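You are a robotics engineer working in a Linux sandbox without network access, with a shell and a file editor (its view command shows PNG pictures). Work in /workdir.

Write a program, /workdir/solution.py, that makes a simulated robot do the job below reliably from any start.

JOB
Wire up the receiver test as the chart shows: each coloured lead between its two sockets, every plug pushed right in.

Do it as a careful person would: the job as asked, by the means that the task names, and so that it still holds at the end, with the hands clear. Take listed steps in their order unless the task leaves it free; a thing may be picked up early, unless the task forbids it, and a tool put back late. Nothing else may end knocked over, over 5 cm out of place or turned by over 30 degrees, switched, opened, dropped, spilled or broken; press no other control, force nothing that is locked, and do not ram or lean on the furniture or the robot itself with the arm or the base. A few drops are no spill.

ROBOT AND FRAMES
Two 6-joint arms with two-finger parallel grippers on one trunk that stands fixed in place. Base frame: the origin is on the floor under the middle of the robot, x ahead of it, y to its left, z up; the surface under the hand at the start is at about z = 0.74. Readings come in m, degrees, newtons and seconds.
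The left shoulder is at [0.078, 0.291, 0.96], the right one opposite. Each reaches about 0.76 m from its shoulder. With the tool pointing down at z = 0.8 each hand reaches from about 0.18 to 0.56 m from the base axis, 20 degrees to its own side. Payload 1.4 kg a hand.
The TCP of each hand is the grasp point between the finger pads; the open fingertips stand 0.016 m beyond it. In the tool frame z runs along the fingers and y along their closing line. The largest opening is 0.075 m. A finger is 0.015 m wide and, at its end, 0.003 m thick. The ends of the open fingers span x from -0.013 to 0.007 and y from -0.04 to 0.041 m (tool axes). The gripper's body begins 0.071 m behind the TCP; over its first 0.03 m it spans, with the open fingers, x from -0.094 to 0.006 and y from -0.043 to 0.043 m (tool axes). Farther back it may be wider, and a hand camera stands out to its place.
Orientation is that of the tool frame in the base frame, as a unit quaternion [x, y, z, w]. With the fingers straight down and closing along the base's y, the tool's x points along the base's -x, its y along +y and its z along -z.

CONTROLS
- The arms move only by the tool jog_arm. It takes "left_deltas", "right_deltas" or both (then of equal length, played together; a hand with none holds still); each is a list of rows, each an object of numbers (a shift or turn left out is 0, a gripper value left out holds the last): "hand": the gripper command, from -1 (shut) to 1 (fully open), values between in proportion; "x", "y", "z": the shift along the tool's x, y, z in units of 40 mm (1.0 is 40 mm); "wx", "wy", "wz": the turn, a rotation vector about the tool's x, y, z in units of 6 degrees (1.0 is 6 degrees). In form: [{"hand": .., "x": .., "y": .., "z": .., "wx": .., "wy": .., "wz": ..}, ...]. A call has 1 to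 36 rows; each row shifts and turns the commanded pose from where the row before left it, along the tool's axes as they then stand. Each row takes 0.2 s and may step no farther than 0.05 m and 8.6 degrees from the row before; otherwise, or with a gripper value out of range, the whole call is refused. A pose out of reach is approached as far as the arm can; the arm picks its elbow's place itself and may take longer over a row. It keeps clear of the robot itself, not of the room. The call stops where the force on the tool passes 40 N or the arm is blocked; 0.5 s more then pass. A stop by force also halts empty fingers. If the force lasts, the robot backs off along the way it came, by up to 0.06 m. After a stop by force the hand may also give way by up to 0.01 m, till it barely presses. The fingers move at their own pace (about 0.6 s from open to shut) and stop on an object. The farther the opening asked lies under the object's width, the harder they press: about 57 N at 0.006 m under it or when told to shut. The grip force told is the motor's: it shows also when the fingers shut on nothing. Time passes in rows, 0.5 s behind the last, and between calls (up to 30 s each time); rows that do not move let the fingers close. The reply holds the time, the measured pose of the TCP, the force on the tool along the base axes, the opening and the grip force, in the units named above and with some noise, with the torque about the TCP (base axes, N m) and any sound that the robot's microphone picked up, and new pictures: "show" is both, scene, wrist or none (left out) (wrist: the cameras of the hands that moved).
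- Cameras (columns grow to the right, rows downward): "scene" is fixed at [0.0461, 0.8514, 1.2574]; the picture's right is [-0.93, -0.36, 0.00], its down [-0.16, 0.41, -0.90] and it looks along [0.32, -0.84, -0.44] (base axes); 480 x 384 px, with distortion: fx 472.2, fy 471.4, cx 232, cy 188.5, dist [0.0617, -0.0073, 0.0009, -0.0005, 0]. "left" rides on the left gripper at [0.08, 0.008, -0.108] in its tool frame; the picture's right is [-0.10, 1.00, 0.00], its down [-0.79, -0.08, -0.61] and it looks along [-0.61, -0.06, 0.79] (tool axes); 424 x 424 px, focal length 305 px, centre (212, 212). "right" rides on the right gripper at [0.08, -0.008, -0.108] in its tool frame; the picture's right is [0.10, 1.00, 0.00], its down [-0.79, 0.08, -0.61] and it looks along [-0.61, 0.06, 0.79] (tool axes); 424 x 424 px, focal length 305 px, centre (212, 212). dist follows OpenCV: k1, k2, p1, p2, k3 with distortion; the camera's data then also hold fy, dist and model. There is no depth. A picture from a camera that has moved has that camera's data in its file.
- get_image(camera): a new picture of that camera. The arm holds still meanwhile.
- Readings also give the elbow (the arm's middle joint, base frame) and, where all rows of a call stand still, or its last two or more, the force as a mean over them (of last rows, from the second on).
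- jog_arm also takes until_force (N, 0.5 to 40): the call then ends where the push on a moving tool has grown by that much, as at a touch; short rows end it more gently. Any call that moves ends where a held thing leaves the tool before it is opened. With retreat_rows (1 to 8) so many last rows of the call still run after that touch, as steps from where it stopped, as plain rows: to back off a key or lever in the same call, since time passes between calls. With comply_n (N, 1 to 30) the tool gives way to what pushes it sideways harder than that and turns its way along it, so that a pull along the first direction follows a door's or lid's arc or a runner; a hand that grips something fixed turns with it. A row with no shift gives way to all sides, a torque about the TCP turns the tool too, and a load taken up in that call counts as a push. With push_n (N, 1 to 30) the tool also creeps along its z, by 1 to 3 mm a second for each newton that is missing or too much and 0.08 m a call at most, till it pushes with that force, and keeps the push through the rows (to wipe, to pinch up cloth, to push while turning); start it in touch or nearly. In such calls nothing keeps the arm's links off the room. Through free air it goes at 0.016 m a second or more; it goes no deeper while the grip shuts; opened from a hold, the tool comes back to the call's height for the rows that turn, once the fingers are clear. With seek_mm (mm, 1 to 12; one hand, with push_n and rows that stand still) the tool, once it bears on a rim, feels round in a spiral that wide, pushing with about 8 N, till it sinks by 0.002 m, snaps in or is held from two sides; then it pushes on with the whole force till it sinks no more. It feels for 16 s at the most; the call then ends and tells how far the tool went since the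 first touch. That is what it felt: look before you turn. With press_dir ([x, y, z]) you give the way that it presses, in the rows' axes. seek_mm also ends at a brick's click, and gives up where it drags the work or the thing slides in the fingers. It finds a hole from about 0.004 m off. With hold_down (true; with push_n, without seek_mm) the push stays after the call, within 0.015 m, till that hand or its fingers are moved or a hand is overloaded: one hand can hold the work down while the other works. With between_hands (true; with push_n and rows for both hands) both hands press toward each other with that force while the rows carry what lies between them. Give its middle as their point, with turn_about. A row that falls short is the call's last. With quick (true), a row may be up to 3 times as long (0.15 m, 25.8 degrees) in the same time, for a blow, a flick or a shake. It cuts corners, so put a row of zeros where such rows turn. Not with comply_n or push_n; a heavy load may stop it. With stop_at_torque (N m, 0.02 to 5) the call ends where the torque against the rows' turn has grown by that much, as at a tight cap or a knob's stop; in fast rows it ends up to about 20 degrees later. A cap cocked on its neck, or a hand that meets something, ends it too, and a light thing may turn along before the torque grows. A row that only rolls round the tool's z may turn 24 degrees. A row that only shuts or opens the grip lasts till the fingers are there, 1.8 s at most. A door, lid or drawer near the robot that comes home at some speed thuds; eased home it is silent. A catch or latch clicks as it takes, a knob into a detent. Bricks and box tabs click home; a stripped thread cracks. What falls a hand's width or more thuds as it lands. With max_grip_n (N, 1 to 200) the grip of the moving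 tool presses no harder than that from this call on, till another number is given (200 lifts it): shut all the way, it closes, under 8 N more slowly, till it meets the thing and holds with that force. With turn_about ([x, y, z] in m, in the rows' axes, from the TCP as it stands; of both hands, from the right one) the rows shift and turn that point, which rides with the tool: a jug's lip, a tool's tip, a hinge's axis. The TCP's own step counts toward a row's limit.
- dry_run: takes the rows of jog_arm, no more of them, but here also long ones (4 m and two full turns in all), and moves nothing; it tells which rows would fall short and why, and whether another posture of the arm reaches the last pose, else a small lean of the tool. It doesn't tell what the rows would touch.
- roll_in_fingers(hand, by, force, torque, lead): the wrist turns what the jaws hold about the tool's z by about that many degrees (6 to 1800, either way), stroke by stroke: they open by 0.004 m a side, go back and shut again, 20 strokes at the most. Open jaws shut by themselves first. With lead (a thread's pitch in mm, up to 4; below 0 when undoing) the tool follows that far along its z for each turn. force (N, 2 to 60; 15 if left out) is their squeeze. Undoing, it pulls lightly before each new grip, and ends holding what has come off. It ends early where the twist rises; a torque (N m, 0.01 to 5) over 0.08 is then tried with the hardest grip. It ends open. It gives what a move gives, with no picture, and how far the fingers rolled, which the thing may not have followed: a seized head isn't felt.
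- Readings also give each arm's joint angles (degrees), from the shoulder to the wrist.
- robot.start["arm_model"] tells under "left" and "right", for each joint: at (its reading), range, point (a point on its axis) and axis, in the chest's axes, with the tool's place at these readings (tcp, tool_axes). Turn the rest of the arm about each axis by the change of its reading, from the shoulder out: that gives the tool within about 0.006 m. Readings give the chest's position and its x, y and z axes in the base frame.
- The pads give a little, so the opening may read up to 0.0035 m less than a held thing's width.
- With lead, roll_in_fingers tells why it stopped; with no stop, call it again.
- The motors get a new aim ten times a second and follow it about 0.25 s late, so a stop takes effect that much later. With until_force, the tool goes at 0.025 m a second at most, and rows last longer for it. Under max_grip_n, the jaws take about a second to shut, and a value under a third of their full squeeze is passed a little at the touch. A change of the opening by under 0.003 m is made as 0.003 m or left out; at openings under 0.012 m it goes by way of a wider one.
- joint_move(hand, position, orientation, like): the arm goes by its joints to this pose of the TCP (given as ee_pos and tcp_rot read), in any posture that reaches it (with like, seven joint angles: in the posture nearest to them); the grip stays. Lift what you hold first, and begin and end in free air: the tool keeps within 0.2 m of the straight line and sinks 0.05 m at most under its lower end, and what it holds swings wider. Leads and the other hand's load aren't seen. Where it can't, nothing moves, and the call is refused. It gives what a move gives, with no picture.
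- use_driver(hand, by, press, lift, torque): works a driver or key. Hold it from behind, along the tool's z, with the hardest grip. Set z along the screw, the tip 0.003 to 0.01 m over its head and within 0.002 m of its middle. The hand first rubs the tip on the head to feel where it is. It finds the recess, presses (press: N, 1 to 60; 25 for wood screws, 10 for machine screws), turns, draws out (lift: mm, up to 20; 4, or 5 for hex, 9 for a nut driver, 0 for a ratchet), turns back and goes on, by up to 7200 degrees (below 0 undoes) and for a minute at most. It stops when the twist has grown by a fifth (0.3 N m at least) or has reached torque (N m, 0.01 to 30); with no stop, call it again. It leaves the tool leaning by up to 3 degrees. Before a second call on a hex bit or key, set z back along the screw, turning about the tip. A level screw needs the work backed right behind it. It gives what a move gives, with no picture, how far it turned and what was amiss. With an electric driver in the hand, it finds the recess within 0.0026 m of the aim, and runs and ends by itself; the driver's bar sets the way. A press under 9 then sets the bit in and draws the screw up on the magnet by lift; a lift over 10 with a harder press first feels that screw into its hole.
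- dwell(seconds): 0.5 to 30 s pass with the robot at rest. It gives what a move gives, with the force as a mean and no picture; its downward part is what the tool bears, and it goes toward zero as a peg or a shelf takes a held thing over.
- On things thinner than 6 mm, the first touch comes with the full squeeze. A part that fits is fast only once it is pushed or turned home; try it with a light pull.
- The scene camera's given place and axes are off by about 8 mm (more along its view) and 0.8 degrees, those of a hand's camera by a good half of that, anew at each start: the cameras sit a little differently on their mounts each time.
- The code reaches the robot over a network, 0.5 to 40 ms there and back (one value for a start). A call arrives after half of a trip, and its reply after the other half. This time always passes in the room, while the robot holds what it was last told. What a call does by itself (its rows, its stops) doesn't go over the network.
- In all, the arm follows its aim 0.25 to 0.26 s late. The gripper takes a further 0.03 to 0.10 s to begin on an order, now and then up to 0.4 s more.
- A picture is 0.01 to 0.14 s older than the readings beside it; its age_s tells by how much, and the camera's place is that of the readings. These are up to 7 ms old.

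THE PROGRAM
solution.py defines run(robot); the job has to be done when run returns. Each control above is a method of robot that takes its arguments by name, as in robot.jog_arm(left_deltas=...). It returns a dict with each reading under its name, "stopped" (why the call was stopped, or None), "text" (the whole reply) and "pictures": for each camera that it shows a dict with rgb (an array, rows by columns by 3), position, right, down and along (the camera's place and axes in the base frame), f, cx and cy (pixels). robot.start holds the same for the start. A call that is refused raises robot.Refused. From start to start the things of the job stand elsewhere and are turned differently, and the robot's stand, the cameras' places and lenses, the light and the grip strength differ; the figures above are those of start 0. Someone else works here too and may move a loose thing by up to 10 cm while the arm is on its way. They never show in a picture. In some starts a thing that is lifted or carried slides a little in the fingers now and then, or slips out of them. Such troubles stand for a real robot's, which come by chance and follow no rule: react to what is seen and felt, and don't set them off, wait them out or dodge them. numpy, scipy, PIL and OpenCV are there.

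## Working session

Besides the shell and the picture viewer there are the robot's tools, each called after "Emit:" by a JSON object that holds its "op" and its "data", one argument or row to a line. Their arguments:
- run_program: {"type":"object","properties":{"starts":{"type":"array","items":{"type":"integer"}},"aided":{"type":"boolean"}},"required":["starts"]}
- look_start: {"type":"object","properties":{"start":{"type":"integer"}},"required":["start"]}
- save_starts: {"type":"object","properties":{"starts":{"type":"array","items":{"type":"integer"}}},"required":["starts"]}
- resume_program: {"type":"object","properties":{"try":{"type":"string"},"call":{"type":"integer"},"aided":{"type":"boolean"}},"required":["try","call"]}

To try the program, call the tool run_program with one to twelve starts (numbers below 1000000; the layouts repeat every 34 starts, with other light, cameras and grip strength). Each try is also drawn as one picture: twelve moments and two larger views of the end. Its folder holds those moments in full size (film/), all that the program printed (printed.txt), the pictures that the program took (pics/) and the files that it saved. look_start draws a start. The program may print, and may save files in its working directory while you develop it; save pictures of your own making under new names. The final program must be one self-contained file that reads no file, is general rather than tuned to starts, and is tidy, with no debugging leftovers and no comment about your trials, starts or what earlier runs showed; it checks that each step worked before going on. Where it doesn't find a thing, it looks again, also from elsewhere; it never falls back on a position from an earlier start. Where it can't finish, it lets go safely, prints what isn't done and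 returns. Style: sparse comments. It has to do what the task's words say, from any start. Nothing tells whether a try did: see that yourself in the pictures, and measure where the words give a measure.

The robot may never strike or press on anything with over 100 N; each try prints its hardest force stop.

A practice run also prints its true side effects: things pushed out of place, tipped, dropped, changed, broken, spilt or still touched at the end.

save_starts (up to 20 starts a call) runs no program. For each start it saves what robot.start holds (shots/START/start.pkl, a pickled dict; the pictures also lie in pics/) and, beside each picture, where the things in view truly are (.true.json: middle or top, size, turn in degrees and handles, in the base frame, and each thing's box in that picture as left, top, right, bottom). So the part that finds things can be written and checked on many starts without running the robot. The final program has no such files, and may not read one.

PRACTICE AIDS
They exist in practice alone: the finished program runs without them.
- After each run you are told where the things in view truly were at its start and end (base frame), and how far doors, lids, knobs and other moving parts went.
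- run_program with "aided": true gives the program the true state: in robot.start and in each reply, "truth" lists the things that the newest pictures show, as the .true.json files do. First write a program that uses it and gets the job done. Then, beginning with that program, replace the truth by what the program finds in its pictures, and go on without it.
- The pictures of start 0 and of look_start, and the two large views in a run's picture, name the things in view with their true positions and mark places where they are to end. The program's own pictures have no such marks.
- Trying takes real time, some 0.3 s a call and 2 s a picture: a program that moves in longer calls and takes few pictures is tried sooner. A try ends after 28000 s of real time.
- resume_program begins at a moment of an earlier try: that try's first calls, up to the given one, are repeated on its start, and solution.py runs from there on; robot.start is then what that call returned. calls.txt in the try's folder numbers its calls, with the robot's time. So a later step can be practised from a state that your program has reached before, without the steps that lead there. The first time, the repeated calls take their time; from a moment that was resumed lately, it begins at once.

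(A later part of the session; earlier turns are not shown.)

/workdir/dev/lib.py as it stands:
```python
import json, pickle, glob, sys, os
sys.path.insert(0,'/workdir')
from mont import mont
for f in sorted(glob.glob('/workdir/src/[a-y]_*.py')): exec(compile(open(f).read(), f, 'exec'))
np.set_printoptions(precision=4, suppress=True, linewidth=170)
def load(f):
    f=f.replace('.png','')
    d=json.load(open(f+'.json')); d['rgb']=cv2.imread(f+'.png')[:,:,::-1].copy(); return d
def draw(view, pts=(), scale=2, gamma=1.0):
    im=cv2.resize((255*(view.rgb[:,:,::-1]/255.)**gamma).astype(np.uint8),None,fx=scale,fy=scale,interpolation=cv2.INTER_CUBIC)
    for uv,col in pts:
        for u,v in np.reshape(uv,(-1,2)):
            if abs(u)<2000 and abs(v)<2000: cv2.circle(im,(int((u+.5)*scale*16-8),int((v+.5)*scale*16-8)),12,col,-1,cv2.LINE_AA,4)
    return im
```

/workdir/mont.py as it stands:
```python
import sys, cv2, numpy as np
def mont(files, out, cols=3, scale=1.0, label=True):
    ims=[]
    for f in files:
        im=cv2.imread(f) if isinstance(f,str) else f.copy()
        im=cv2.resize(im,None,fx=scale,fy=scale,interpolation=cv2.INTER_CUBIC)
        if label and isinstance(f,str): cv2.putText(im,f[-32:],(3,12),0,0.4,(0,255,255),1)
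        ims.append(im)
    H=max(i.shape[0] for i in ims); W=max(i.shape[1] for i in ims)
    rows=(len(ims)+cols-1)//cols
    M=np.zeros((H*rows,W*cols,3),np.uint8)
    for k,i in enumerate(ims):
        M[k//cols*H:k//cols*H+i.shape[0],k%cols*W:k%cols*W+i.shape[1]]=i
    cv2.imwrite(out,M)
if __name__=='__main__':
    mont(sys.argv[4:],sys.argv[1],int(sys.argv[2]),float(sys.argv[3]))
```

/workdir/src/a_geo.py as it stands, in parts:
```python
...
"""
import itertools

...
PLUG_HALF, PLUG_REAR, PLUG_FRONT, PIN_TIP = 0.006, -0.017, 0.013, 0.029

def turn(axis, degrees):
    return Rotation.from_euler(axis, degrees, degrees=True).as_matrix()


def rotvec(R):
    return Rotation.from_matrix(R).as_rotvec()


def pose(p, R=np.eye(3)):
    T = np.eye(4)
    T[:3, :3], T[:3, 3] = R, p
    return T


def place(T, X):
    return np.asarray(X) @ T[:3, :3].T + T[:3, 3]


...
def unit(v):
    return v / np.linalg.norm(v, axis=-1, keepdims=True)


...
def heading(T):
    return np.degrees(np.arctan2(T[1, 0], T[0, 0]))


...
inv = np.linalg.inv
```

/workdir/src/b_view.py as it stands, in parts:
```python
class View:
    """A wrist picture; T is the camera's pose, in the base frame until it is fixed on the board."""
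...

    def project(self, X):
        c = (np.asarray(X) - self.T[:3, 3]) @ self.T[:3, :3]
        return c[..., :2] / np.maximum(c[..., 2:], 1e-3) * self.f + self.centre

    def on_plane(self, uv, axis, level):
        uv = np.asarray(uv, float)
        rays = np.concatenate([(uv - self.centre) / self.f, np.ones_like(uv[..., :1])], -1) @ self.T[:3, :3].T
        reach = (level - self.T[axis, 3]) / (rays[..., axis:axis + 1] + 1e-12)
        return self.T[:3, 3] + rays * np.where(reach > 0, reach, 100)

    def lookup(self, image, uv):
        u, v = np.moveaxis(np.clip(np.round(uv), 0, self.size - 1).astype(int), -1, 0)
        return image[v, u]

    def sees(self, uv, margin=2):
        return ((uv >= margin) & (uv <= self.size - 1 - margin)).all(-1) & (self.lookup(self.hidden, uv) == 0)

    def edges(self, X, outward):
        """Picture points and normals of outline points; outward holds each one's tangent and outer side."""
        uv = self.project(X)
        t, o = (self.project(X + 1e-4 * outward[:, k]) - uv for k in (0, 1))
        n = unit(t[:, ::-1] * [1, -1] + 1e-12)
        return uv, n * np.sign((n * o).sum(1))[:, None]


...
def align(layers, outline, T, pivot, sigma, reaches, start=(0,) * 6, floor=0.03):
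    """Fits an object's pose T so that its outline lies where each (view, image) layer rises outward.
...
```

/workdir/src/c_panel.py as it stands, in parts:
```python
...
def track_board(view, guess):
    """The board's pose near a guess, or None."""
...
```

```bash
cd /workdir; cat > src/d_plug.py <<'E'


def plug_outline(view, T):
    """The silhouette of a plug's body, a box with rounded edges."""
    rounding, E = 0.0012, np.eye(3)
    half = np.array([(PLUG_FRONT - PLUG_REAR) / 2, PLUG_HALF, PLUG_HALF]) - rounding
    middle = E[0] * (PLUG_FRONT + PLUG_REAR) / 2
    eye = place(inv(T), view.T[:3, 3])
    X, outward = [], []
    for axis, sa, sb in itertools.product(range(3), (-1, 1), (-1, 1)):
        a, b = sa * E[axis - 1], sb * E[axis - 2]
        corner = middle + half * (a + b)
        ray = eye - corner
        if (ray @ a > 0) != (ray @ b > 0):
            n = unit(np.cross(E[axis], ray))
            n *= np.sign(n @ (a + b))
            along = np.linspace(-0.9, 0.9, 8 if axis else 14) * half[axis]
            X += [corner + t * E[axis] + rounding * n for t in along]
            outward += [[E[axis], n]] * len(along)
    return place(T, X), np.array(outward) @ T[:3, :3].T


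def tint(log):
    return log[..., [0, 2]] - log[..., [1]]


def on_mat(view):
    u, v = np.meshgrid(*map(np.arange, view.size))
    x, y, _ = np.moveaxis(view.on_plane(np.stack([u, v], -1), 2, 0), -1, 0)
    return (x < -0.008) & (x > -0.225) & (np.abs(y) < 0.335) & (view.hidden == 0)


def colour_shares(view):
    """How much each pixel looks like each lead's colour, from 0 to 1, judged against the grey mat."""
    mat = on_mat(view)
    grey = np.median(view.log[mat] if mat.sum() > 2000 else view.log.reshape(-1, 3), 0)
    hue = tint(view.log - grey)
    plain = np.clip(2 - np.linalg.norm(hue, axis=-1) / 0.15, 0, 1)
    light = (view.log - grey).mean(-1)
    ground = cv2.medianBlur(np.clip(128 + 100 * light * mat * plain, 0, 255).astype(np.uint8), 91)
    light = light - (ground - 128.0) / 100
    shares = {'black': plain * np.clip((-light - 0.1) / 0.42, 0, 1), 'white': plain * np.clip(light / 0.45, 0, 1)}
    for colour, full in LEAD_TINTS.items():
        share = hue @ full / (np.array(full) @ full)
        astray = np.linalg.norm(hue - share[..., None] * full, axis=-1)
        shares[colour] = np.clip(share / 0.8, 0, 1) * np.clip(2 - astray / 0.2, 0, 1)
    return shares


def plug_contrast(view, colour):
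    """An image in which a plug of this colour is darker than what is around it."""
    if colour in LEAD_TINTS:
        return np.exp(-tint(view.log) @ unit(np.array(LEAD_TINTS[colour])) * 0.5)
    return view.smooth.max(-1) if colour == 'black' else 400 - view.smooth.min(-1)


def fit_plug(views, colour, T, sigma, reaches=(4, 3, 2, 1.5)):
    """Refines a plug's pose; sigma says how far it may shift and turn, in its own axes."""
    layers = [(view.seen_from(T), plug_contrast(view, colour)) for view in views]
    change, found, seen = align(layers, plug_outline, np.eye(4), np.zeros(3), sigma, reaches, floor=0.015)
    return T @ change, len(found), seen


def lying_plugs(view, shares, colour):
    """The plugs of a colour that lie on the mat, best first, as (score, pose)."""
    own = shares[colour].astype(np.float32)
    covered = np.maximum(own, 0.6 * np.max(list(shares.values()), 0))
    spots = np.stack(np.meshgrid(np.arange(-0.3, -0.008, 0.002), np.arange(-0.42, 0.42, 0.002), PLUG_HALF), -1)[:, :, 0]
    uv = view.project(spots)
    spots = spots[cv2.blur(view.lookup(own, uv) * view.sees(uv), (5, 5)) > 0.55]
    if not len(spots):
        return []
    lengthwise = np.linspace(PLUG_REAR + 0.002, PLUG_FRONT - 0.002, 7)
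    inside = np.array([[x, y, 0] for x in lengthwise for y in (-0.004, 0, 0.004)])
    boot = np.array([[x, 0, 0] for x in (-0.021, -0.024, -0.027)])
    outside = np.array([[x, y, 0] for x in lengthwise for y in (-0.009, 0.009)]
                       + [[PLUG_FRONT + 0.003, y, 0] for y in (-0.005, -0.003, 0.003, 0.005)]
                       + [[PLUG_REAR - 0.005, y, 0] for y in (-0.007, 0.007)])
    rays = spots - view.T[:3, 3]
    slant = np.abs(PLUG_HALF / rays[:, 2:]) * rays * [1, 1, 0]
    yaws, scores = np.arange(-180, 180, 10), []
    for yaw in yaws:
        R = turn('z', yaw)
        around = outside + np.sign(outside) * np.abs(slant @ R)[:, None] * (np.abs(outside) > [0.015, 0.008, 1])
        body, flanks, tail, nose = (view.project(spots[:, None] + X @ R.T) for X in (inside, around, boot, -boot))
        scores.append((view.lookup(covered, body) * view.sees(body)).mean(1) - view.lookup(own, flanks).mean(1)
                      + 0.3 * (view.lookup(own, tail) - view.lookup(own, nose)).mean(1))
    best, scores, plugs = np.argmax(scores, 0), np.max(scores, 0), []
    while scores.max() > 0.7:
        k = scores.argmax()
        T, found, seen = fit_plug([view], colour, pose(spots[k], turn('z', yaws[best[k]])), LYING)
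        if found > 0.4 * seen > 10:
            plugs.append((scores[k] + found / seen, T))
        scores[np.linalg.norm(spots - spots[k], axis=1) < 0.014] = 0
    return sorted(plugs, key=lambda plug: -plug[0])
E
python3 - <<'E'
s=open('/workdir/src/a_geo.py').read()
s=s.replace("\n\n\ndef turn","""
LEAD_TINTS = {'red': (1.04, -0.1), 'yellow': (0.2, -1.12), 'green': (-0.69, -0.5), 'blue': (-0.41, 0.54)}
LYING = (0.003, 0.003, 1e-5, 1e-4, 1e-4, 0.15)


def turn""",1).replace("import itertools","import copy\nimport itertools")
open('/workdir/src/a_geo.py','w').write(s)
s=open('/workdir/src/b_view.py').read()
s=s.replace("    def project(self","""    def seen_from(self, frame):
        other = copy.copy(self)
        other.T = inv(frame) @ self.T
        return other

    def project(self""",1)
open('/workdir/src/b_view.py','w').write(s)
E
cd dev; cat > t12.py <<'E'
exec(open('lib.py').read())
import time
res=pickle.load(open('t10.pkl','rb'))
V0 = dict(red=(.304, .246), yellow=(.194, .136), black=(.084, .026), blue=(-.026, -.084), green=(-.136, -.194), white=(-.246, -.304))
E={}; ims=[]
for R in res:
    for a in R['rec']:
        if a['frac']<.88: continue
        v=a['view']; t0=time.time(); S=colour_shares(v); pts=[]
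        for c,ys in V0.items():
            P=lying_plugs(v,S,c)
            for s,T in P:
                y=min(ys,key=lambda y:abs(y-T[1,3])); e=np.r_[(T[:2,3]-[-.062,y])*1000,heading(T),s]
                if np.abs(e[:2]).max()>4 or abs(e[2])>8: print('BAD',R['f'][8:20],R['side'],a['tag'],c,e)
                else: E.setdefault((a['tag'],c),[]).append(e)
                pts.append((v.project(plug_outline(v,T)[0]),(255,0,255)))
            for y in ys:
                if v.sees(v.project([[-.095,y,0],[-.045,y,.012],[-.062,y+.01,.012],[-.062,y-.01,.012]])).all() and not any(abs(T[1,3]-y)<.004 for s,T in P): print('MISS',R['f'][8:20],R['side'],a['tag'],c,y)
        t=time.time()-t0
        if len(ims)<4 and a['tag'] in('survey','pre1'): ims.append(draw(v,pts,2)[:400])
print(t)
for k in sorted(E): e=np.array(E[k]); print(k,len(e),e.mean(0).round(2),e.std(0).round(2),e[:,3].min().round(2))
mont(ims,'../v/a.png',2)
E
python3 t12.py
```

```text
BAD 016_start1/d left survey black [ -13.6265   -0.5887 -176.1483    1.544 ]
BAD 016_start1/d left survey black [15.0648  0.5744  4.4732  1.3008]
BAD 016_start1/d left pre1 black [ 7.8948  0.0251 -0.3359  1.8673]
BAD 016_start1/d left pre1 black [18.3446  0.0124 -0.2839  1.4227]
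BAD 016_start1/d left pre2 red [ 5.3524 -0.0955  0.131   1.8833]
BAD 016_start1/d left pre2 red [  -7.0135   -0.1261 -179.6938    1.7077]
BAD 016_start1/d right survey green [ -13.8153   -0.8416 -175.5665    1.5145]
BAD 016_start1/d right pre1 white [ -2.6704   1.7854 173.6208   1.4673]
BAD 016_start1/d right pre1 white [25.0947  0.2354 -0.1844  1.292 ]
MISS 016_start1/d right pre1 white -0.304
BAD 016_start1/d right pre2 green [15.2079  0.1562  0.4175  1.5863]
BAD 016_start1/d right pre2 green [  -9.88     -0.0315 -178.3584    1.5719]
MISS 016_start12/ left pre1 yellow 0.136
BAD 016_start12/ left pre1 black [ 4.5936 -0.045  -0.0174  1.927 ]
BAD 016_start12/ left pre1 black [17.9379  0.0445  0.3736  1.4315]
BAD 016_start12/ left pre2 red [ 6.7778 -0.1597 -0.352   1.8   ]
BAD 016_start12/ left pre2 red [  -7.4141   -0.198  -179.6711    1.7613]
BAD 016_start12/ left pre2 red [ -22.1367   -0.9033 -176.3724    1.3729]
BAD 016_start12/ right pre1 white [ 5.1941  0.1797 -0.567   1.6825]
MISS 016_start12/ right pre1 white -0.304
BAD 016_start12/ right pre2 green [ 8.0996  0.0737 -0.0539  1.8991]
BAD 016_start12/ right pre2 green [ -9.2455   0.1065 179.6111   1.6985]
BAD 016_start12/ right pre2 green [-22.1494   0.7775 176.9535   1.3982]
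BAD 016_start14/ left far red [ 5.5371 -0.1157  0.3222  1.9824]
BAD 016_start14/ left far red [  -4.21     -0.1464 -179.4545    1.7447]
BAD 016_start14/ left survey yellow [ -13.5662   -0.8462 -172.2552    1.4571]
MISS 016_start14/ left pre1 yellow 0.136
BAD 016_start14/ left pre1 black [10.8927  0.069   0.1409  1.8027]
BAD 016_start14/ left pre2 red [13.5314 -0.0981 -0.4131  1.5854]
BAD 016_start14/ right far black [-13.519    0.7851 175.6325   1.5223]
BAD 016_start14/ right far black [13.8818  1.1413  3.8359  1.3864]
BAD 016_start14/ right far black [-27.9419   0.7896 179.7473   1.3459]
BAD 016_start14/ right far blue [7.5048 0.0244 0.0229 1.9859]
BAD 016_start14/ right far blue [  -9.0503   -0.1261 -178.8438    1.6635]
BAD 016_start14/ right far blue [ -10.3715   -0.4164 -177.8768    1.4071]
BAD 016_start14/ right far blue [-22.0571   1.5858 172.9926   1.3348]
BAD 016_start14/ right far green [ -4.5229  -0.7416 179.5281   1.734 ]
MISS 016_start14/ right pre1 white -0.246
MISS 016_start14/ right pre1 white -0.304
BAD 016_start14/ right pre2 green [  -9.3363   -0.0293 -177.2371    1.5573]
BAD 016_start14/ right pre2 green [14.3693  0.8809  0.2254  1.3977]
MISS 016_start18/ left pre1 yellow 0.136
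MISS 016_start18/ left pre1 black 0.084
MISS 016_start18/ left pre1 black 0.026
BAD 016_start18/ right survey green [ -13.7329   -0.7785 -176.5698    1.5664]
MISS 016_start18/ right survey white -0.304
MISS 016_start18/ right pre1 white -0.304
BAD 016_start18/ right pre2 green [ -7.3928   0.8769 178.9327   1.5769]
BAD 016_start18/ right pre2 green [ -11.0613   -0.6706 -178.2556    1.3238]
BAD 016_start21/ left far blue [  -4.9924   -0.5286 -179.6733    1.5239]
BAD 016_start21/ left pre1 black [ 4.7907 -0.4785  0.6789  1.82  ]
BAD 016_start21/ left pre1 black [18.0248 -0.4133  1.074   1.4047]
BAD 016_start21/ left pre1 black [ -31.9212   -2.2113 -172.8127    1.259 ]
BAD 016_start21/ left pre2 red [14.2016 -0.3848 -0.5777  1.4783]
BAD 016_start21/ right far blue [-11.3119   0.5016 178.8705   1.3313]
MISS 016_start21/ right pre1 green -0.136
BAD 016_start21/ right pre1 white [  -2.9087    0.5419 -175.9303    1.3403]
MISS 016_start21/ right pre1 white -0.304
BAD 016_start21/ right pre2 green [13.4342  1.0291  1.3382  1.4546]
BAD 016_start25/ left far red [  -9.058    -0.8151 -177.1122    1.6336]
BAD 016_start25/ left far red [  -8.9298   -0.3392 -176.9762    1.5863]
BAD 016_start25/ left far red [16.6688 -0.7183 -1.5991  1.4738]
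BAD 016_start25/ left far red [16.6125  0.9716  2.5723  1.4075]
MISS 016_start25/ left far black 0.084
BAD 016_start25/ left survey yellow [ -13.6625   -1.4811 -172.1736    1.455 ]
BAD 016_start25/ left survey black [ -14.1287   -0.9273 -175.2318    1.4849]
BAD 016_start25/ left survey black [11.9523 -0.3882 -1.0219  1.4432]
MISS 016_start25/ left pre1 yellow 0.194
MISS 016_start25/ left pre1 yellow 0.136
MISS 016_start25/ left pre1 black 0.084
BAD 016_start25/ left pre2 red [ 7.0682 -0.3306 -0.6396  1.7983]
BAD 016_start25/ left pre2 red [  -7.3385   -0.3246 -179.556     1.776 ]
BAD 016_start25/ right far red [  -1.0327   -5.8741 -141.9901    1.199 ]
BAD 016_start25/ right far black [-18.7648   1.4176 173.2459   1.4931]
BAD 016_start25/ right far black [17.338   1.9115  6.0589  1.2849]
BAD 016_start25/ right far blue [  -7.1405   -0.0469 -178.9271    1.6843]
BAD 016_start25/ right far blue [17.2033 -0.1584 -0.6509  1.5772]
BAD 016_start25/ right far blue [ -8.2133   0.1404 176.2302   1.5084]
MISS 016_start25/ right pre1 white -0.304
MISS 016_start25/ right pre2 green -0.194
MISS 016_start25/ right pre2 white -0.246
BAD 016_start3/d left survey yellow [ -13.4611   -0.944  -174.2699    1.447 ]
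BAD 016_start3/d left survey black [ -13.5711   -0.443  -177.5486    1.6125]
BAD 016_start3/d left pre1 black [10.3917 -0.0824 -0.3485  1.7716]
BAD 016_start3/d left pre1 black [ -33.9496   -1.197  -176.1921    1.1854]
BAD 016_start3/d left pre2 red [12.4576 -0.2347 -0.3169  1.5668]
BAD 016_start3/d right survey green [ -13.8127   -1.1427 -173.4056    1.4819]
MISS 016_start3/d right survey white -0.304
MISS 016_start3/d right pre1 white -0.304
BAD 016_start30/ left far black [13.7158 -1.0546 -7.8991  1.2285]
BAD 016_start30/ left far black [ -10.9039   -0.2221 -178.3936    1.1978]
BAD 016_start30/ left survey yellow [ -13.6027   -1.0695 -173.3463    1.476 ]
BAD 016_start30/ left survey yellow [-13.7291   1.3123 173.222    1.4566]
BAD 016_start30/ left survey black [ -13.65     -0.0762 -178.3247    1.4762]
MISS 016_start30/ left pre1 yellow 0.136
MISS 016_start30/ right survey black 0.026
BAD 016_start30/ right survey green [ -13.8415   -0.6216 -176.8896    1.5553]
BAD 016_start30/ right survey green [12.385   0.1407 -0.8729  1.3303]
BAD 016_start30/ right pre1 white [ 4.6735  0.1103 -1.5757  1.6355]
MISS 016_start30/ right pre1 white -0.304
BAD 016_start30/ right pre2 green [-12.0465   0.1974 179.4168   1.6573]
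BAD 016_start30/ right pre2 green [12.697   0.0413 -0.4492  1.5952]
BAD 016_start33/ left far black [-15.337    0.8707 176.892    1.5808]
BAD 016_start33/ left far black [14.6361 -0.8519  0.2182  1.4015]
BAD 016_start33/ left far black [14.5197  1.0932  2.3089  1.3852]
BAD 016_start33/ left far green [ -4.3176  -2.5903 179.4976   1.5014]
BAD 016_start33/ left survey yellow [ -13.6339   -1.0657 -172.9634    1.4525]
BAD 016_start33/ left survey black [  -5.5398   -0.1374 -179.5662    1.8989]
BAD 016_start33/ left survey black [5.2046 0.0599 2.2592 1.6926]
BAD 016_start33/ left survey black [ -35.5426   -0.2559 -177.2907    1.2054]
BAD 016_start33/ left pre1 yellow [  -1.607    -0.9395 -162.5665    1.3272]
BAD 016_start33/ left pre1 black [ 9.3062  0.0837 -0.0773  1.8467]
BAD 016_start33/ left pre2 red [15.7566  0.1865 -0.0102  1.5714]
BAD 016_start33/ right far green [ -9.3645   0.1384 179.5074   1.6603]
BAD 016_start33/ right far green [14.2137 -0.0365 -0.4964  1.5313]
BAD 016_start33/ right far green [ -24.6089   -2.7417 -168.9153    1.362 ]
MISS 016_start33/ right pre1 green -0.136
BAD 016_start33/ right pre1 white [7.6041 0.1063 0.4963 1.7018]
BAD 016_start33/ right pre1 white [  -2.1228   -1.2836 -173.5955    1.4726]
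MISS 016_start33/ right pre1 white -0.304
BAD 016_start33/ right pre2 green [4.9344 0.1437 0.2201 1.9634]
BAD 016_start33/ right pre2 green [ -9.6796   0.0903 179.9191   1.7059]
BAD 016_start33/ right pre2 white [  -3.9217   -2.1114 -178.2258    1.4086]
BAD 016_start5/d left survey yellow [ -13.7391   -1.3388 -172.6064    1.4438]
BAD 016_start5/d left survey yellow [-13.6273   1.766  171.2867   1.4317]
BAD 016_start5/d left survey black [ -16.2905   -0.6057 -177.0103    1.3874]
BAD 016_start5/d left pre1 black [17.1385 -0.2419 -0.4301  1.4384]
BAD 016_start5/d left pre2 red [12.8413 -0.309  -1.1712  1.5369]
BAD 016_start5/d left pre2 red [-13.9939   0.1907 178.0584   1.4953]
BAD 016_start5/d right far black [ -5.6216   0.1519 179.4595   1.5594]
BAD 016_start5/d right survey green [ -13.9485   -0.5443 -177.4476    1.5519]
BAD 016_start5/d right survey green [ -14.5206   -1.1955 -172.4021    1.4933]
BAD 016_start5/d right survey green [11.5253  0.3982 -0.7319  1.3011]
BAD 016_start5/d right survey white [ 2.8858 -5.3291  2.0461  1.7642]
MISS 016_start5/d right survey white -0.304
BAD 016_start7/d left survey yellow [-13.7863   1.236  174.6071   1.4656]
BAD 016_start7/d left survey black [ -34.5598   -1.1894 -172.3701    1.2395]
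BAD 016_start7/d left pre1 black [16.3548 -0.3867 -0.0816  1.3206]
BAD 016_start7/d left pre2 red [ -12.0157   -0.2893 -179.1668    1.5521]
BAD 016_start7/d right survey green [ -13.6398   -1.0984 -175.1887    1.5043]
BAD 016_start7/d right pre2 green [ 6.9084  0.9208 -0.1302  1.728 ]
BAD 016_start7/d right pre2 green [  -8.8115   -0.8731 -175.6352    1.5531]
BAD 016_start9/d left far yellow [  -8.7258   -0.5462 -175.9495    1.6683]
BAD 016_start9/d left far yellow [14.436   0.2213  1.1188  1.403 ]
BAD 016_start9/d left survey yellow [-14.3087   1.5728 172.7218   1.4516]
BAD 016_start9/d left survey yellow [10.9081  0.2473 -1.1211  1.2954]
BAD 016_start9/d left pre1 yellow [  -3.7129    1.6077 -178.3877    1.5309]
MISS 016_start9/d left pre1 yellow 0.136
BAD 016_start9/d left pre1 black [ 4.2013 -0.79   -0.2486  1.726 ]
MISS 016_start9/d left pre1 black 0.026
BAD 016_start9/d left pre2 red [13.8052 -0.0752 -0.1684  1.4771]
BAD 016_start9/d right far black [ -4.4121   1.7993 177.2249   1.7215]
BAD 016_start9/d right far black [ 7.2249  0.4264 -0.8789  1.5443]
BAD 016_start9/d right far blue [13.9368  0.0989 -0.1642  1.6127]
BAD 016_start9/d right far blue [ -14.743    -0.3861 -177.1488    1.49  ]
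BAD 016_start9/d right far green [ 5.5186 -1.1661 -0.7438  1.7578]
BAD 016_start9/d right survey green [ -14.3299   -0.9522 -175.4976    1.5042]
BAD 016_start9/d right survey green [ -13.7698   -1.2584 -172.8232    1.4595]
BAD 016_start9/d right pre2 green [5.0941 1.0415 0.2955 1.7625]
BAD 016_start9/d right pre2 green [  -7.5627    0.031  -177.3422    1.5598]
MISS 016_start9/d right pre2 green -0.194
0.24558734893798828
('far', 'black') 11 [-0.    0.02 -0.87  2.04] [0.38 0.83 1.79 0.15] 1.71
('far', 'blue') 11 [0.05 0.01 0.03 2.  ] [0.32 0.93 1.72 0.11] 1.81
('far', 'green') 6 [ 0.49 -0.76 -1.02  1.96] [0.68 0.77 1.6  0.11] 1.86
('far', 'red') 4 [0.34 0.35 1.02 2.05] [0.34 0.43 1.06 0.11] 1.88
('far', 'white') 3 [ 0.24 -0.81 -1.15  1.97] [0.02 0.27 0.35 0.1 ] 1.89
('far', 'yellow') 11 [0.85 0.48 0.29 1.92] [0.49 1.62 0.82 0.1 ] 1.83
('pre1', 'black') 13 [ 0.82 -1.23  0.37  1.99] [0.46 0.67 1.8  0.12] 1.78
('pre1', 'blue') 4 [ 1.48 -3.2   1.77  1.84] [0.25 0.26 1.05 0.09] 1.74
('pre1', 'green') 11 [ 1.17  1.93 -0.18  1.97] [0.4  0.64 0.45 0.03] 1.93
('pre1', 'white') 5 [ 2.15  0.23 -0.7   1.85] [1.07 0.08 0.28 0.12] 1.72
('pre1', 'yellow') 5 [ 1.17  1.41 -0.02  1.96] [0.49 0.29 0.34 0.05] 1.91
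('pre2', 'blue') 15 [ 0.17  1.49 -0.07  1.93] [0.27 0.42 0.66 0.06] 1.8
('pre2', 'green') 17 [ 0.39 -0.3   0.03  1.98] [0.98 0.66 0.74 0.12] 1.8
('pre2', 'red') 19 [ 0.11 -0.75 -0.07  2.08] [0.28 0.52 0.53 0.11] 1.88
('pre2', 'white') 3 [ 1.06 -1.86  0.35  1.68] [0.17 0.02 0.71 0.03] 1.64
('pre2', 'yellow') 3 [ 0.97 -2.42  0.73  1.83] [0.19 0.38 0.25 0.06] 1.76
('survey', 'black') 32 [-0.82 -0.13  0.79  1.91] [0.15 0.65 1.46 0.11] 1.7
('survey', 'blue') 32 [-0.73  0.32  0.46  1.89] [0.38 0.98 1.61 0.04] 1.82
('survey', 'green') 20 [-0.5  -0.01  0.05  2.16] [0.12 0.27 0.21 0.02] 2.13
('survey', 'red') 24 [-0.71  0.8  -0.81  1.94] [0.2  0.2  0.87 0.07] 1.77
('survey', 'white') 17 [ 0.69 -1.81  0.38  1.87] [1.77 1.43 0.9  0.11] 1.71
('survey', 'yellow') 24 [-0.05  0.06  0.46  2.11] [0.24 0.35 1.24 0.1 ] 1.87
```

View /workdir/v/a.png

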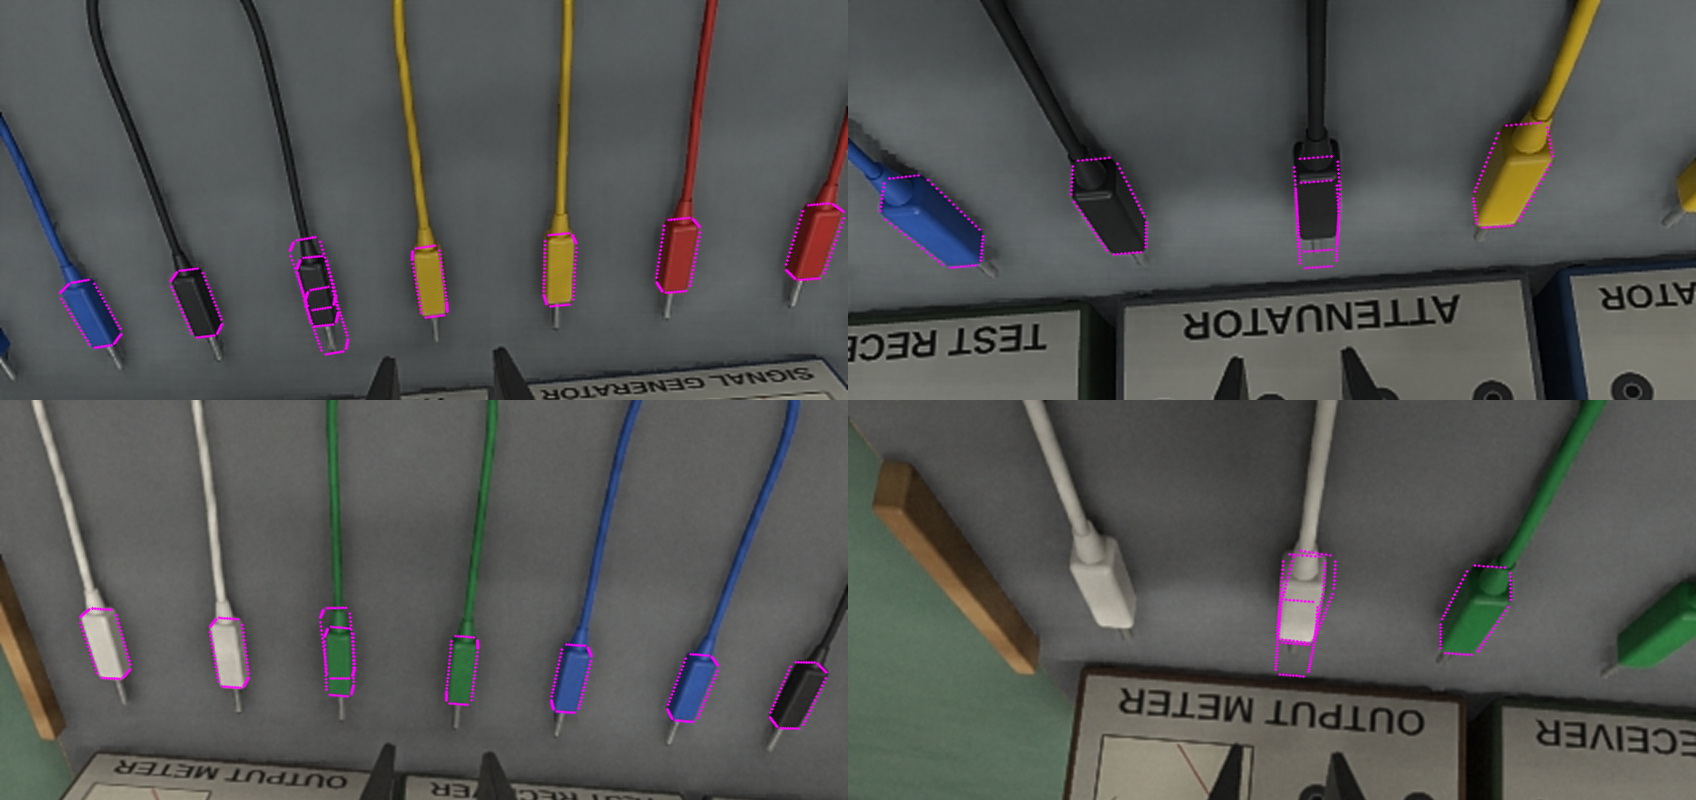

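```bash
cd /workdir; python3 - <<'E'
s=open('src/d_plug.py').read()
s=s[:s.index('def lying_plugs')]+'''def draw_plug(image, view, T, origin=0):
    body = list(itertools.product((PLUG_REAR, PLUG_FRONT), (-0.0057, 0.0057), (-0.0057, 0.0057)))
    boot = [[x, r * np.cos(a), r * np.sin(a)] for x, r in ((PLUG_REAR, 0.004), (-0.029, 0.0028)) for a in range(6)]
    for part in (body, boot):
        corners = np.clip(view.project(place(T, part)) - origin, -2000, 2000)
        cv2.fillConvexPoly(image, cv2.convexHull(np.round(corners * 16).astype(np.int32)), 1, shift=4)
    return image


def lying_plugs(view, shares, colour):
    """The plugs of a colour that lie on the mat, best first, as (score, pose)."""
    own = (shares[colour] * (view.hidden == 0)).astype(np.float32)
    other = 0.6 * np.max([share for name, share in shares.items() if name != colour], 0).astype(np.float32)
    spots = np.stack(np.meshgrid(np.arange(-0.3, -0.008, 0.002), np.arange(-0.42, 0.42, 0.002), PLUG_HALF), -1)[:, :, 0]
    uv = view.project(spots)
    count, blobs = cv2.connectedComponents(np.uint8(cv2.blur(view.lookup(own, uv) * view.sees(uv), (5, 5)) > 0.6))
    plugs = []
    for blob in range(1, count):
        middle = spots[blobs == blob].mean(0)
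        if (blobs == blob).sum() > 600:
            continue
        scale = view.f / ((middle - view.T[:3, 3]) @ view.T[:3, 2])
        half, reach, rim = int(0.036 * scale), int(0.016 * scale), int(0.003 * scale)
        at = np.round(view.project(middle))
        inner, outer = (cv2.getRectSubPix(cv2.copyMakeBorder(image, 1, 1, 1, 1, cv2.BORDER_CONSTANT),
                                          (2 * (half + reach) + 1,) * 2, at + 1) for image in (np.maximum(own, other), own))
        tries = []
        for yaw in range(-180, 180, 10):
            mask = draw_plug(np.zeros((2 * half + 1,) * 2, np.float32), view, pose(middle, turn('z', yaw)), at - half)
            ring = cv2.dilate(mask, np.ones((2 * rim + 1,) * 2)) - mask
            match = (cv2.matchTemplate(inner, mask / mask.sum(), cv2.TM_CCORR)
                     - cv2.matchTemplate(outer, ring / ring.sum(), cv2.TM_CCORR))
            _, score, _, shift = cv2.minMaxLoc(match)
            tries.append((score, yaw, view.project(middle) + shift - reach))
        score, yaw, at = max(tries, key=lambda t: t[0])
        if score > 0.55:
            T, found, seen = fit_plug([view], colour, pose(view.on_plane(at, 2, PLUG_HALF), turn('z', yaw)), LYING)
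            if found > 0.35 * seen > 10 and view.sees(view.project(place(T, [[-0.027, 0, 0], [0.018, 0, 0]]))).all():
                plugs.append((score, T))
    plugs.sort(key=lambda plug: -plug[0])
    return [plug for k, plug in enumerate(plugs) if not any(same_plug(plug[1], T) for _, T in plugs[:k])]


def same_plug(a, b):
    return (np.abs(place(inv(b), a[:3, 3])[:2]) < [0.03, 0.009]).all()
'''
open('src/d_plug.py','w').write(s)
E
cd dev; python3 - <<'E'
s=open('t12.py').read()
s=s.replace("for k in sorted(E): e=np.array(E[k]); print(k,len(e)","for k in sorted(E):\n  if k[0] in('pre1','survey'): e=np.array(E[k]); print(k,len(e)")
open('t12.py','w').write(s)
E
python3 t12.py | tail -50
```

```text
BAD 016_start14/ left far black [  -4.4665   -0.9442 -179.4964    0.7495]
BAD 016_start14/ left pre1 yellow [  -1.1675   -1.8691 -159.4338    0.6755]
BAD 016_start18/ left pre1 yellow [  -2.3903   -2.2581 -160.699     0.7076]
MISS 016_start18/ right survey black 0.026
BAD 016_start18/ right pre2 green [  -4.2576    0.2819 -179.032     0.8199]
BAD 016_start21/ left pre1 black [  -2.9758   -1.9455 -178.5203    0.7463]
MISS 016_start21/ right pre1 white -0.246
MISS 016_start25/ left pre1 black 0.026
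BAD 016_start25/ right pre1 white [ -2.0644   0.3691 179.1203   0.6157]
MISS 016_start30/ left pre1 black 0.026
BAD 016_start30/ right pre2 green [  -4.2686    0.1481 -179.8632    0.8272]
BAD 016_start33/ left far red [  -2.8058   -2.6313 -160.5109    0.6483]
BAD 016_start33/ left pre1 black [  -2.907    -1.5691 -178.7315    0.7436]
BAD 016_start33/ right pre1 white [  -2.0827    0.0233 -179.5542    0.6834]
BAD 016_start5/d left pre1 yellow [  -1.6084   -1.6778 -161.1482    0.7192]
BAD 016_start7/d left pre1 black [  -4.1624   -1.2691 -178.7832    0.7149]
BAD 016_start7/d left pre2 red [  -4.249    -1.2035 -179.7553    0.8234]
BAD 016_start7/d right pre2 green [ -4.2601  -0.6566 179.6186   0.8227]
BAD 016_start9/d left far black [ -4.7029  -0.8668 179.0916   0.7445]
MISS 016_start9/d left pre1 black 0.026
0.4230325222015381
('pre1', 'black') 18 [ 0.6  -0.57  0.29  0.72] [0.47 0.62 0.68 0.02] 0.66
('pre1', 'blue') 2 [ 0.97 -2.83  1.44  0.82] [0.06 0.01 0.17 0.  ] 0.82
('pre1', 'green') 13 [ 1.04  2.04 -0.28  0.82] [0.37 0.71 0.62 0.02] 0.79
('pre1', 'white') 17 [ 1.12 -0.68  0.44  0.66] [0.35 0.76 0.84 0.05] 0.58
('pre1', 'yellow') 13 [ 0.98  1.35 -0.17  0.8 ] [0.63 0.63 0.78 0.02] 0.78
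('survey', 'black') 33 [-1.04 -0.21 -0.07  0.73] [0.21 0.46 2.1  0.02] 0.67
('survey', 'blue') 32 [-0.77  0.22  0.52  0.78] [0.25 1.12 1.12 0.02] 0.72
('survey', 'green') 20 [-0.55 -0.01  0.05  0.79] [0.11 0.27 0.23 0.01] 0.77
('survey', 'red') 23 [-0.74  0.83 -0.6   0.78] [0.18 0.24 0.6  0.01] 0.76
('survey', 'white') 20 [-0.87 -0.35  0.44  0.69] [0.14 0.29 0.86 0.04] 0.63
('survey', 'yellow') 24 [-0.13  0.07  0.44  0.76] [0.19 0.34 1.23 0.01] 0.72
```

```bash
cd /workdir; python3 - <<'E'
s=open('src/d_plug.py').read()
s=s.replace("""    boot = [[x, r * np.cos(a), r * np.sin(a)] for x, r in ((PLUG_REAR, 0.004), (-0.029, 0.0028)) for a in range(6)]
    for part in (body, boot):""","""    rings = [[[x, r * np.cos(a), r * np.sin(a)] for a in range(6)]
             for x, r in ((PLUG_REAR, 0.004), (-0.029, 0.002), (-0.04, 0.0015))]
    for part in (body, rings[0] + rings[1], rings[1] + rings[2]):""").replace("int(0.036 * scale)","int(0.046 * scale)").replace("score > 0.55","score > 0.45")
open('src/d_plug.py','w').write(s)
E
cd dev; python3 t12.py | grep -v "^("; cat > t13.py <<'E'
exec(open('lib.py').read())
res=pickle.load(open('t10.pkl','rb'))
V0 = dict(red=(.304, .246), yellow=(.194, .136), black=(.084, .026), blue=(-.026, -.084), green=(-.136, -.194), white=(-.246, -.304))
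E={}
for R in res:
    vs=[a['view'] for a in R['rec'] if a['frac']>.88 and a['tag']!='far']
    for c,ys in V0.items():
        for y in ys:
            w=[v for v in vs if v.sees(v.project([[-.085,y,0],[-.045,y,.012],[-.062,y+.01,.012],[-.062,y-.01,.012]])).all()]
            if len(w)<2: continue
            T,n,m=fit_plug(w,c,pose([-.062,y,.006]),[.003,.003,.003,.05,.05,.1],(5,4,3,2,1.5))
            E.setdefault((c,y),[]).append(np.r_[(T[:3,3]-[-.062,y,.006])*1000,np.degrees(rotvec(T[:3,:3])),n/m])
for k,e in E.items(): print(k,len(e),np.mean(e,0).round(2),np.std(e,0).round(2))
E
python3 t13.py
```

```text
BAD 016_start1/d left pre1 black [  -3.1521   -1.4912 -179.3243    0.7288]
BAD 016_start1/d left pre1 black [ -2.9406   0.0887 179.9064   0.6908]
BAD 016_start1/d left pre1 black [ 83.5764 -33.6202  -6.6904   0.4845]
BAD 016_start1/d left pre2 yellow [  -4.4512   -1.8095 -178.0652    0.7774]
BAD 016_start12/ left pre1 black [  -3.5198   -1.3489 -178.7174    0.7359]
BAD 016_start12/ left pre2 red [ -3.956   -0.1401 179.9168   0.7687]
BAD 016_start12/ right survey black [ -5.306    0.8586 176.3938   0.724 ]
BAD 016_start12/ right pre2 blue [ -4.2169   1.6932 179.26     0.7939]
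BAD 016_start14/ left far black [  -4.4665   -0.9442 -179.4964    0.7332]
BAD 016_start14/ left pre1 yellow [  -1.1675   -1.8691 -159.4338    0.6639]
MISS 016_start14/ left pre1 black 0.026
BAD 016_start14/ left pre1 blue [  -3.3149   -2.603  -178.7702    0.7707]
BAD 016_start14/ right far black [ -4.3436   0.8158 179.1213   0.7279]
BAD 016_start14/ right pre1 black [  75.891  -187.0057 -168.9606    0.4508]
BAD 016_start18/ left pre1 yellow [  -2.3903   -2.2581 -160.699     0.7017]
BAD 016_start18/ left pre1 black [  -4.1305   -1.6322 -178.9225    0.7224]
MISS 016_start18/ right survey black 0.026
BAD 016_start18/ right pre2 green [  -4.2576    0.2819 -179.032     0.7905]
BAD 016_start21/ left survey black [  -5.4522   -0.4645 -177.7597    0.7088]
BAD 016_start21/ left pre1 black [  -2.9758   -1.9455 -178.5203    0.7361]
BAD 016_start21/ right pre2 blue [ -4.0743   2.0268 179.4035   0.7884]
BAD 016_start25/ left far black [  -4.1957   -1.1488 -179.7496    0.6703]
BAD 016_start25/ left far black [ 79.2211  75.5699 -17.6457   0.5272]
BAD 016_start25/ left survey black [  -5.1897   -0.5888 -177.2712    0.6834]
MISS 016_start25/ left pre1 black 0.026
BAD 016_start25/ right far black [ -4.1029   0.9563 179.6503   0.6901]
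BAD 016_start25/ right pre1 black [  -2.3413 -161.239    -1.951     0.4891]
BAD 016_start25/ right pre1 black [  73.7885 -188.5052 -145.883     0.4727]
BAD 016_start25/ right pre1 green [ 1.9356  4.0322 -1.4068  0.8374]
MISS 016_start25/ right pre1 green -0.136
BAD 016_start3/d left pre1 black [  -3.1229   -1.7696 -178.805     0.7278]
BAD 016_start3/d right survey black [ -5.0984   0.8243 176.4902   0.7031]
BAD 016_start3/d right pre2 white [  -3.9107   -1.8959 -178.1393    0.568 ]
MISS 016_start30/ left pre1 black 0.026
BAD 016_start30/ right survey black [ -5.5956  -0.1735 179.0064   0.712 ]
BAD 016_start30/ right pre2 green [  -4.2471    0.1488 -179.8361    0.8065]
BAD 016_start33/ left far red [  -2.8058   -2.6313 -160.5109    0.6286]
MISS 016_start33/ left pre1 black 0.026
BAD 016_start5/d left pre1 yellow [  -1.6084   -1.6778 -161.1482    0.7091]
BAD 016_start5/d left pre1 black [  -3.6769   -1.2533 -179.2602    0.7284]
BAD 016_start7/d left pre1 black [  -4.1624   -1.2691 -178.7832    0.714 ]
BAD 016_start7/d left pre2 red [  -4.249    -1.2035 -179.7553    0.8072]
BAD 016_start7/d right pre2 green [ -4.2531  -0.6503 179.5493   0.8005]
BAD 016_start9/d left far black [ -4.6     -0.5286 178.9504   0.7375]
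BAD 016_start9/d left far black [ -4.7029  -0.8668 179.0916   0.7364]
BAD 016_start9/d left survey black [  -5.2141   -0.7713 -178.2462    0.6989]
BAD 016_start9/d left pre1 black [  -4.114    -1.1001 -179.5752    0.7347]
BAD 016_start9/d left pre2 black [-14.7233 252.835   -0.7943   0.4728]
BAD 016_start9/d right far black [  -4.4449    0.8057 -179.7489    0.7317]
0.5943498611450195
('red', 0.304) 8 [-1.61 -0.09  1.33  0.65  0.46 -0.59  0.86] [0.16 0.08 0.33 0.63 0.5  0.58 0.05]
('red', 0.246) 10 [-1.65 -0.37  1.34 -0.21 -0.14 -0.86  0.66] [0.17 0.12 0.25 0.38 0.31 0.54 0.06]
('yellow', 0.194) 7 [-1.81  0.05  1.94  0.18  0.66 -0.5   0.51] [0.49 0.12 0.51 0.91 0.54 0.36 0.06]
('yellow', 0.136) 12 [-1.43  0.23  1.69  1.89  0.95  0.16  0.65] [0.3  0.18 0.39 0.65 0.48 0.36 0.08]
('black', 0.084) 12 [-1.32 -0.04  1.24 -1.3  -0.19 -0.02  0.79] [0.16 0.07 0.27 0.67 0.83 0.35 0.15]
('black', 0.026) 12 [-1.3  -0.36  1.23 -0.22  0.28  0.91  0.55] [0.15 0.16 0.36 0.4  0.57 0.45 0.07]
('blue', -0.026) 9 [-1.34  0.15  1.3   0.12  0.64  0.43  0.54] [0.26 0.73 0.49 0.34 0.48 0.87 0.05]
('blue', -0.084) 10 [ 0.02  1.21 -0.18  2.12 -0.6  -0.15  0.78] [0.16 0.13 0.22 0.58 0.25 0.26 0.06]
('green', -0.136) 9 [-1.    0.33  0.8   1.23  0.46  0.47  0.73] [0.89 0.17 0.96 0.79 0.85 0.33 0.11]
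('green', -0.194) 12 [-1.75  0.07  1.58 -0.82  0.59  0.16  0.6 ] [0.57 0.24 0.64 0.8  0.32 0.66 0.09]
('white', -0.246) 11 [-1.44 -0.02  1.42 -0.54 -0.22 -0.64  0.73] [0.3  0.14 0.39 0.6  0.83 0.51 0.16]
('white', -0.304) 8 [-1.1  -0.42  1.26 -0.34 -0.01  0.57  0.62] [0.17 0.2  0.21 0.54 0.3  0.63 0.13]
```

```bash
cd /workdir/dev; cat > t14.py <<'E'
exec(open('lib.py').read())
res=pickle.load(open('t10.pkl','rb')); ims=[]
def crop(v,T,r=34,s=5):
    c=np.round(v.project(T[:3,3])).astype(int); im=draw(v,[(v.project(plug_outline(v,T)[0]),(255,0,255))],s,.7)
    im=cv2.copyMakeBorder(im,r*s,r*s,r*s,r*s,0); return im[c[1]*s:(c[1]+2*r)*s,c[0]*s:(c[0]+2*r)*s]
for R,c,y in ((res[12],'black',.084),(res[12],'yellow',.136),(res[13],'green',-.194),(res[13],'white',-.246)):
    vs=[a['view'] for a in R['rec'] if a['frac']>.88 and a['tag']!='far']
    w=[v for v in vs if v.sees(v.project([[-.085,y,0],[-.045,y,.012],[-.062,y+.01,.012],[-.062,y-.01,.012]])).all()]
    T,n,m=fit_plug(w,c,pose([-.062,y,.006]),[.003,.003,.003,.05,.05,.1],(5,4,3,2,1.5))
    ims+=[crop(v,T) for v in w[:2]]
# seated plug
w=[]
for k in (4,5,6):
    pass
for f in sorted(glob.glob('../runs/014_start8/left_*.pkl'))[-3:]:
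    D=pickle.load(open(f,'rb')); v=View(D['pic']); v.T=pose(*D['cam']); v.hidden[320:]=1
    T=track_board(v,np.eye(4)); v.T=inv(T)@v.T; w.append(v)
T,n,m=fit_plug(w[::-1],'black',pose([-.0125,.192,.052]),[.003,.003,.003,.05,.05,.1],(5,4,3,2,1.5)); print(T[:3,3]*1000,np.degrees(rotvec(T[:3,:3])),n,m)
ims+=[crop(v,T) for v in w]
mont(ims,'../v/a.png',4)
E
python3 t14.py
```

```text
[-12.81   191.7991  52.2567] [-1.7478 -2.3532  0.6037] 36 60
```

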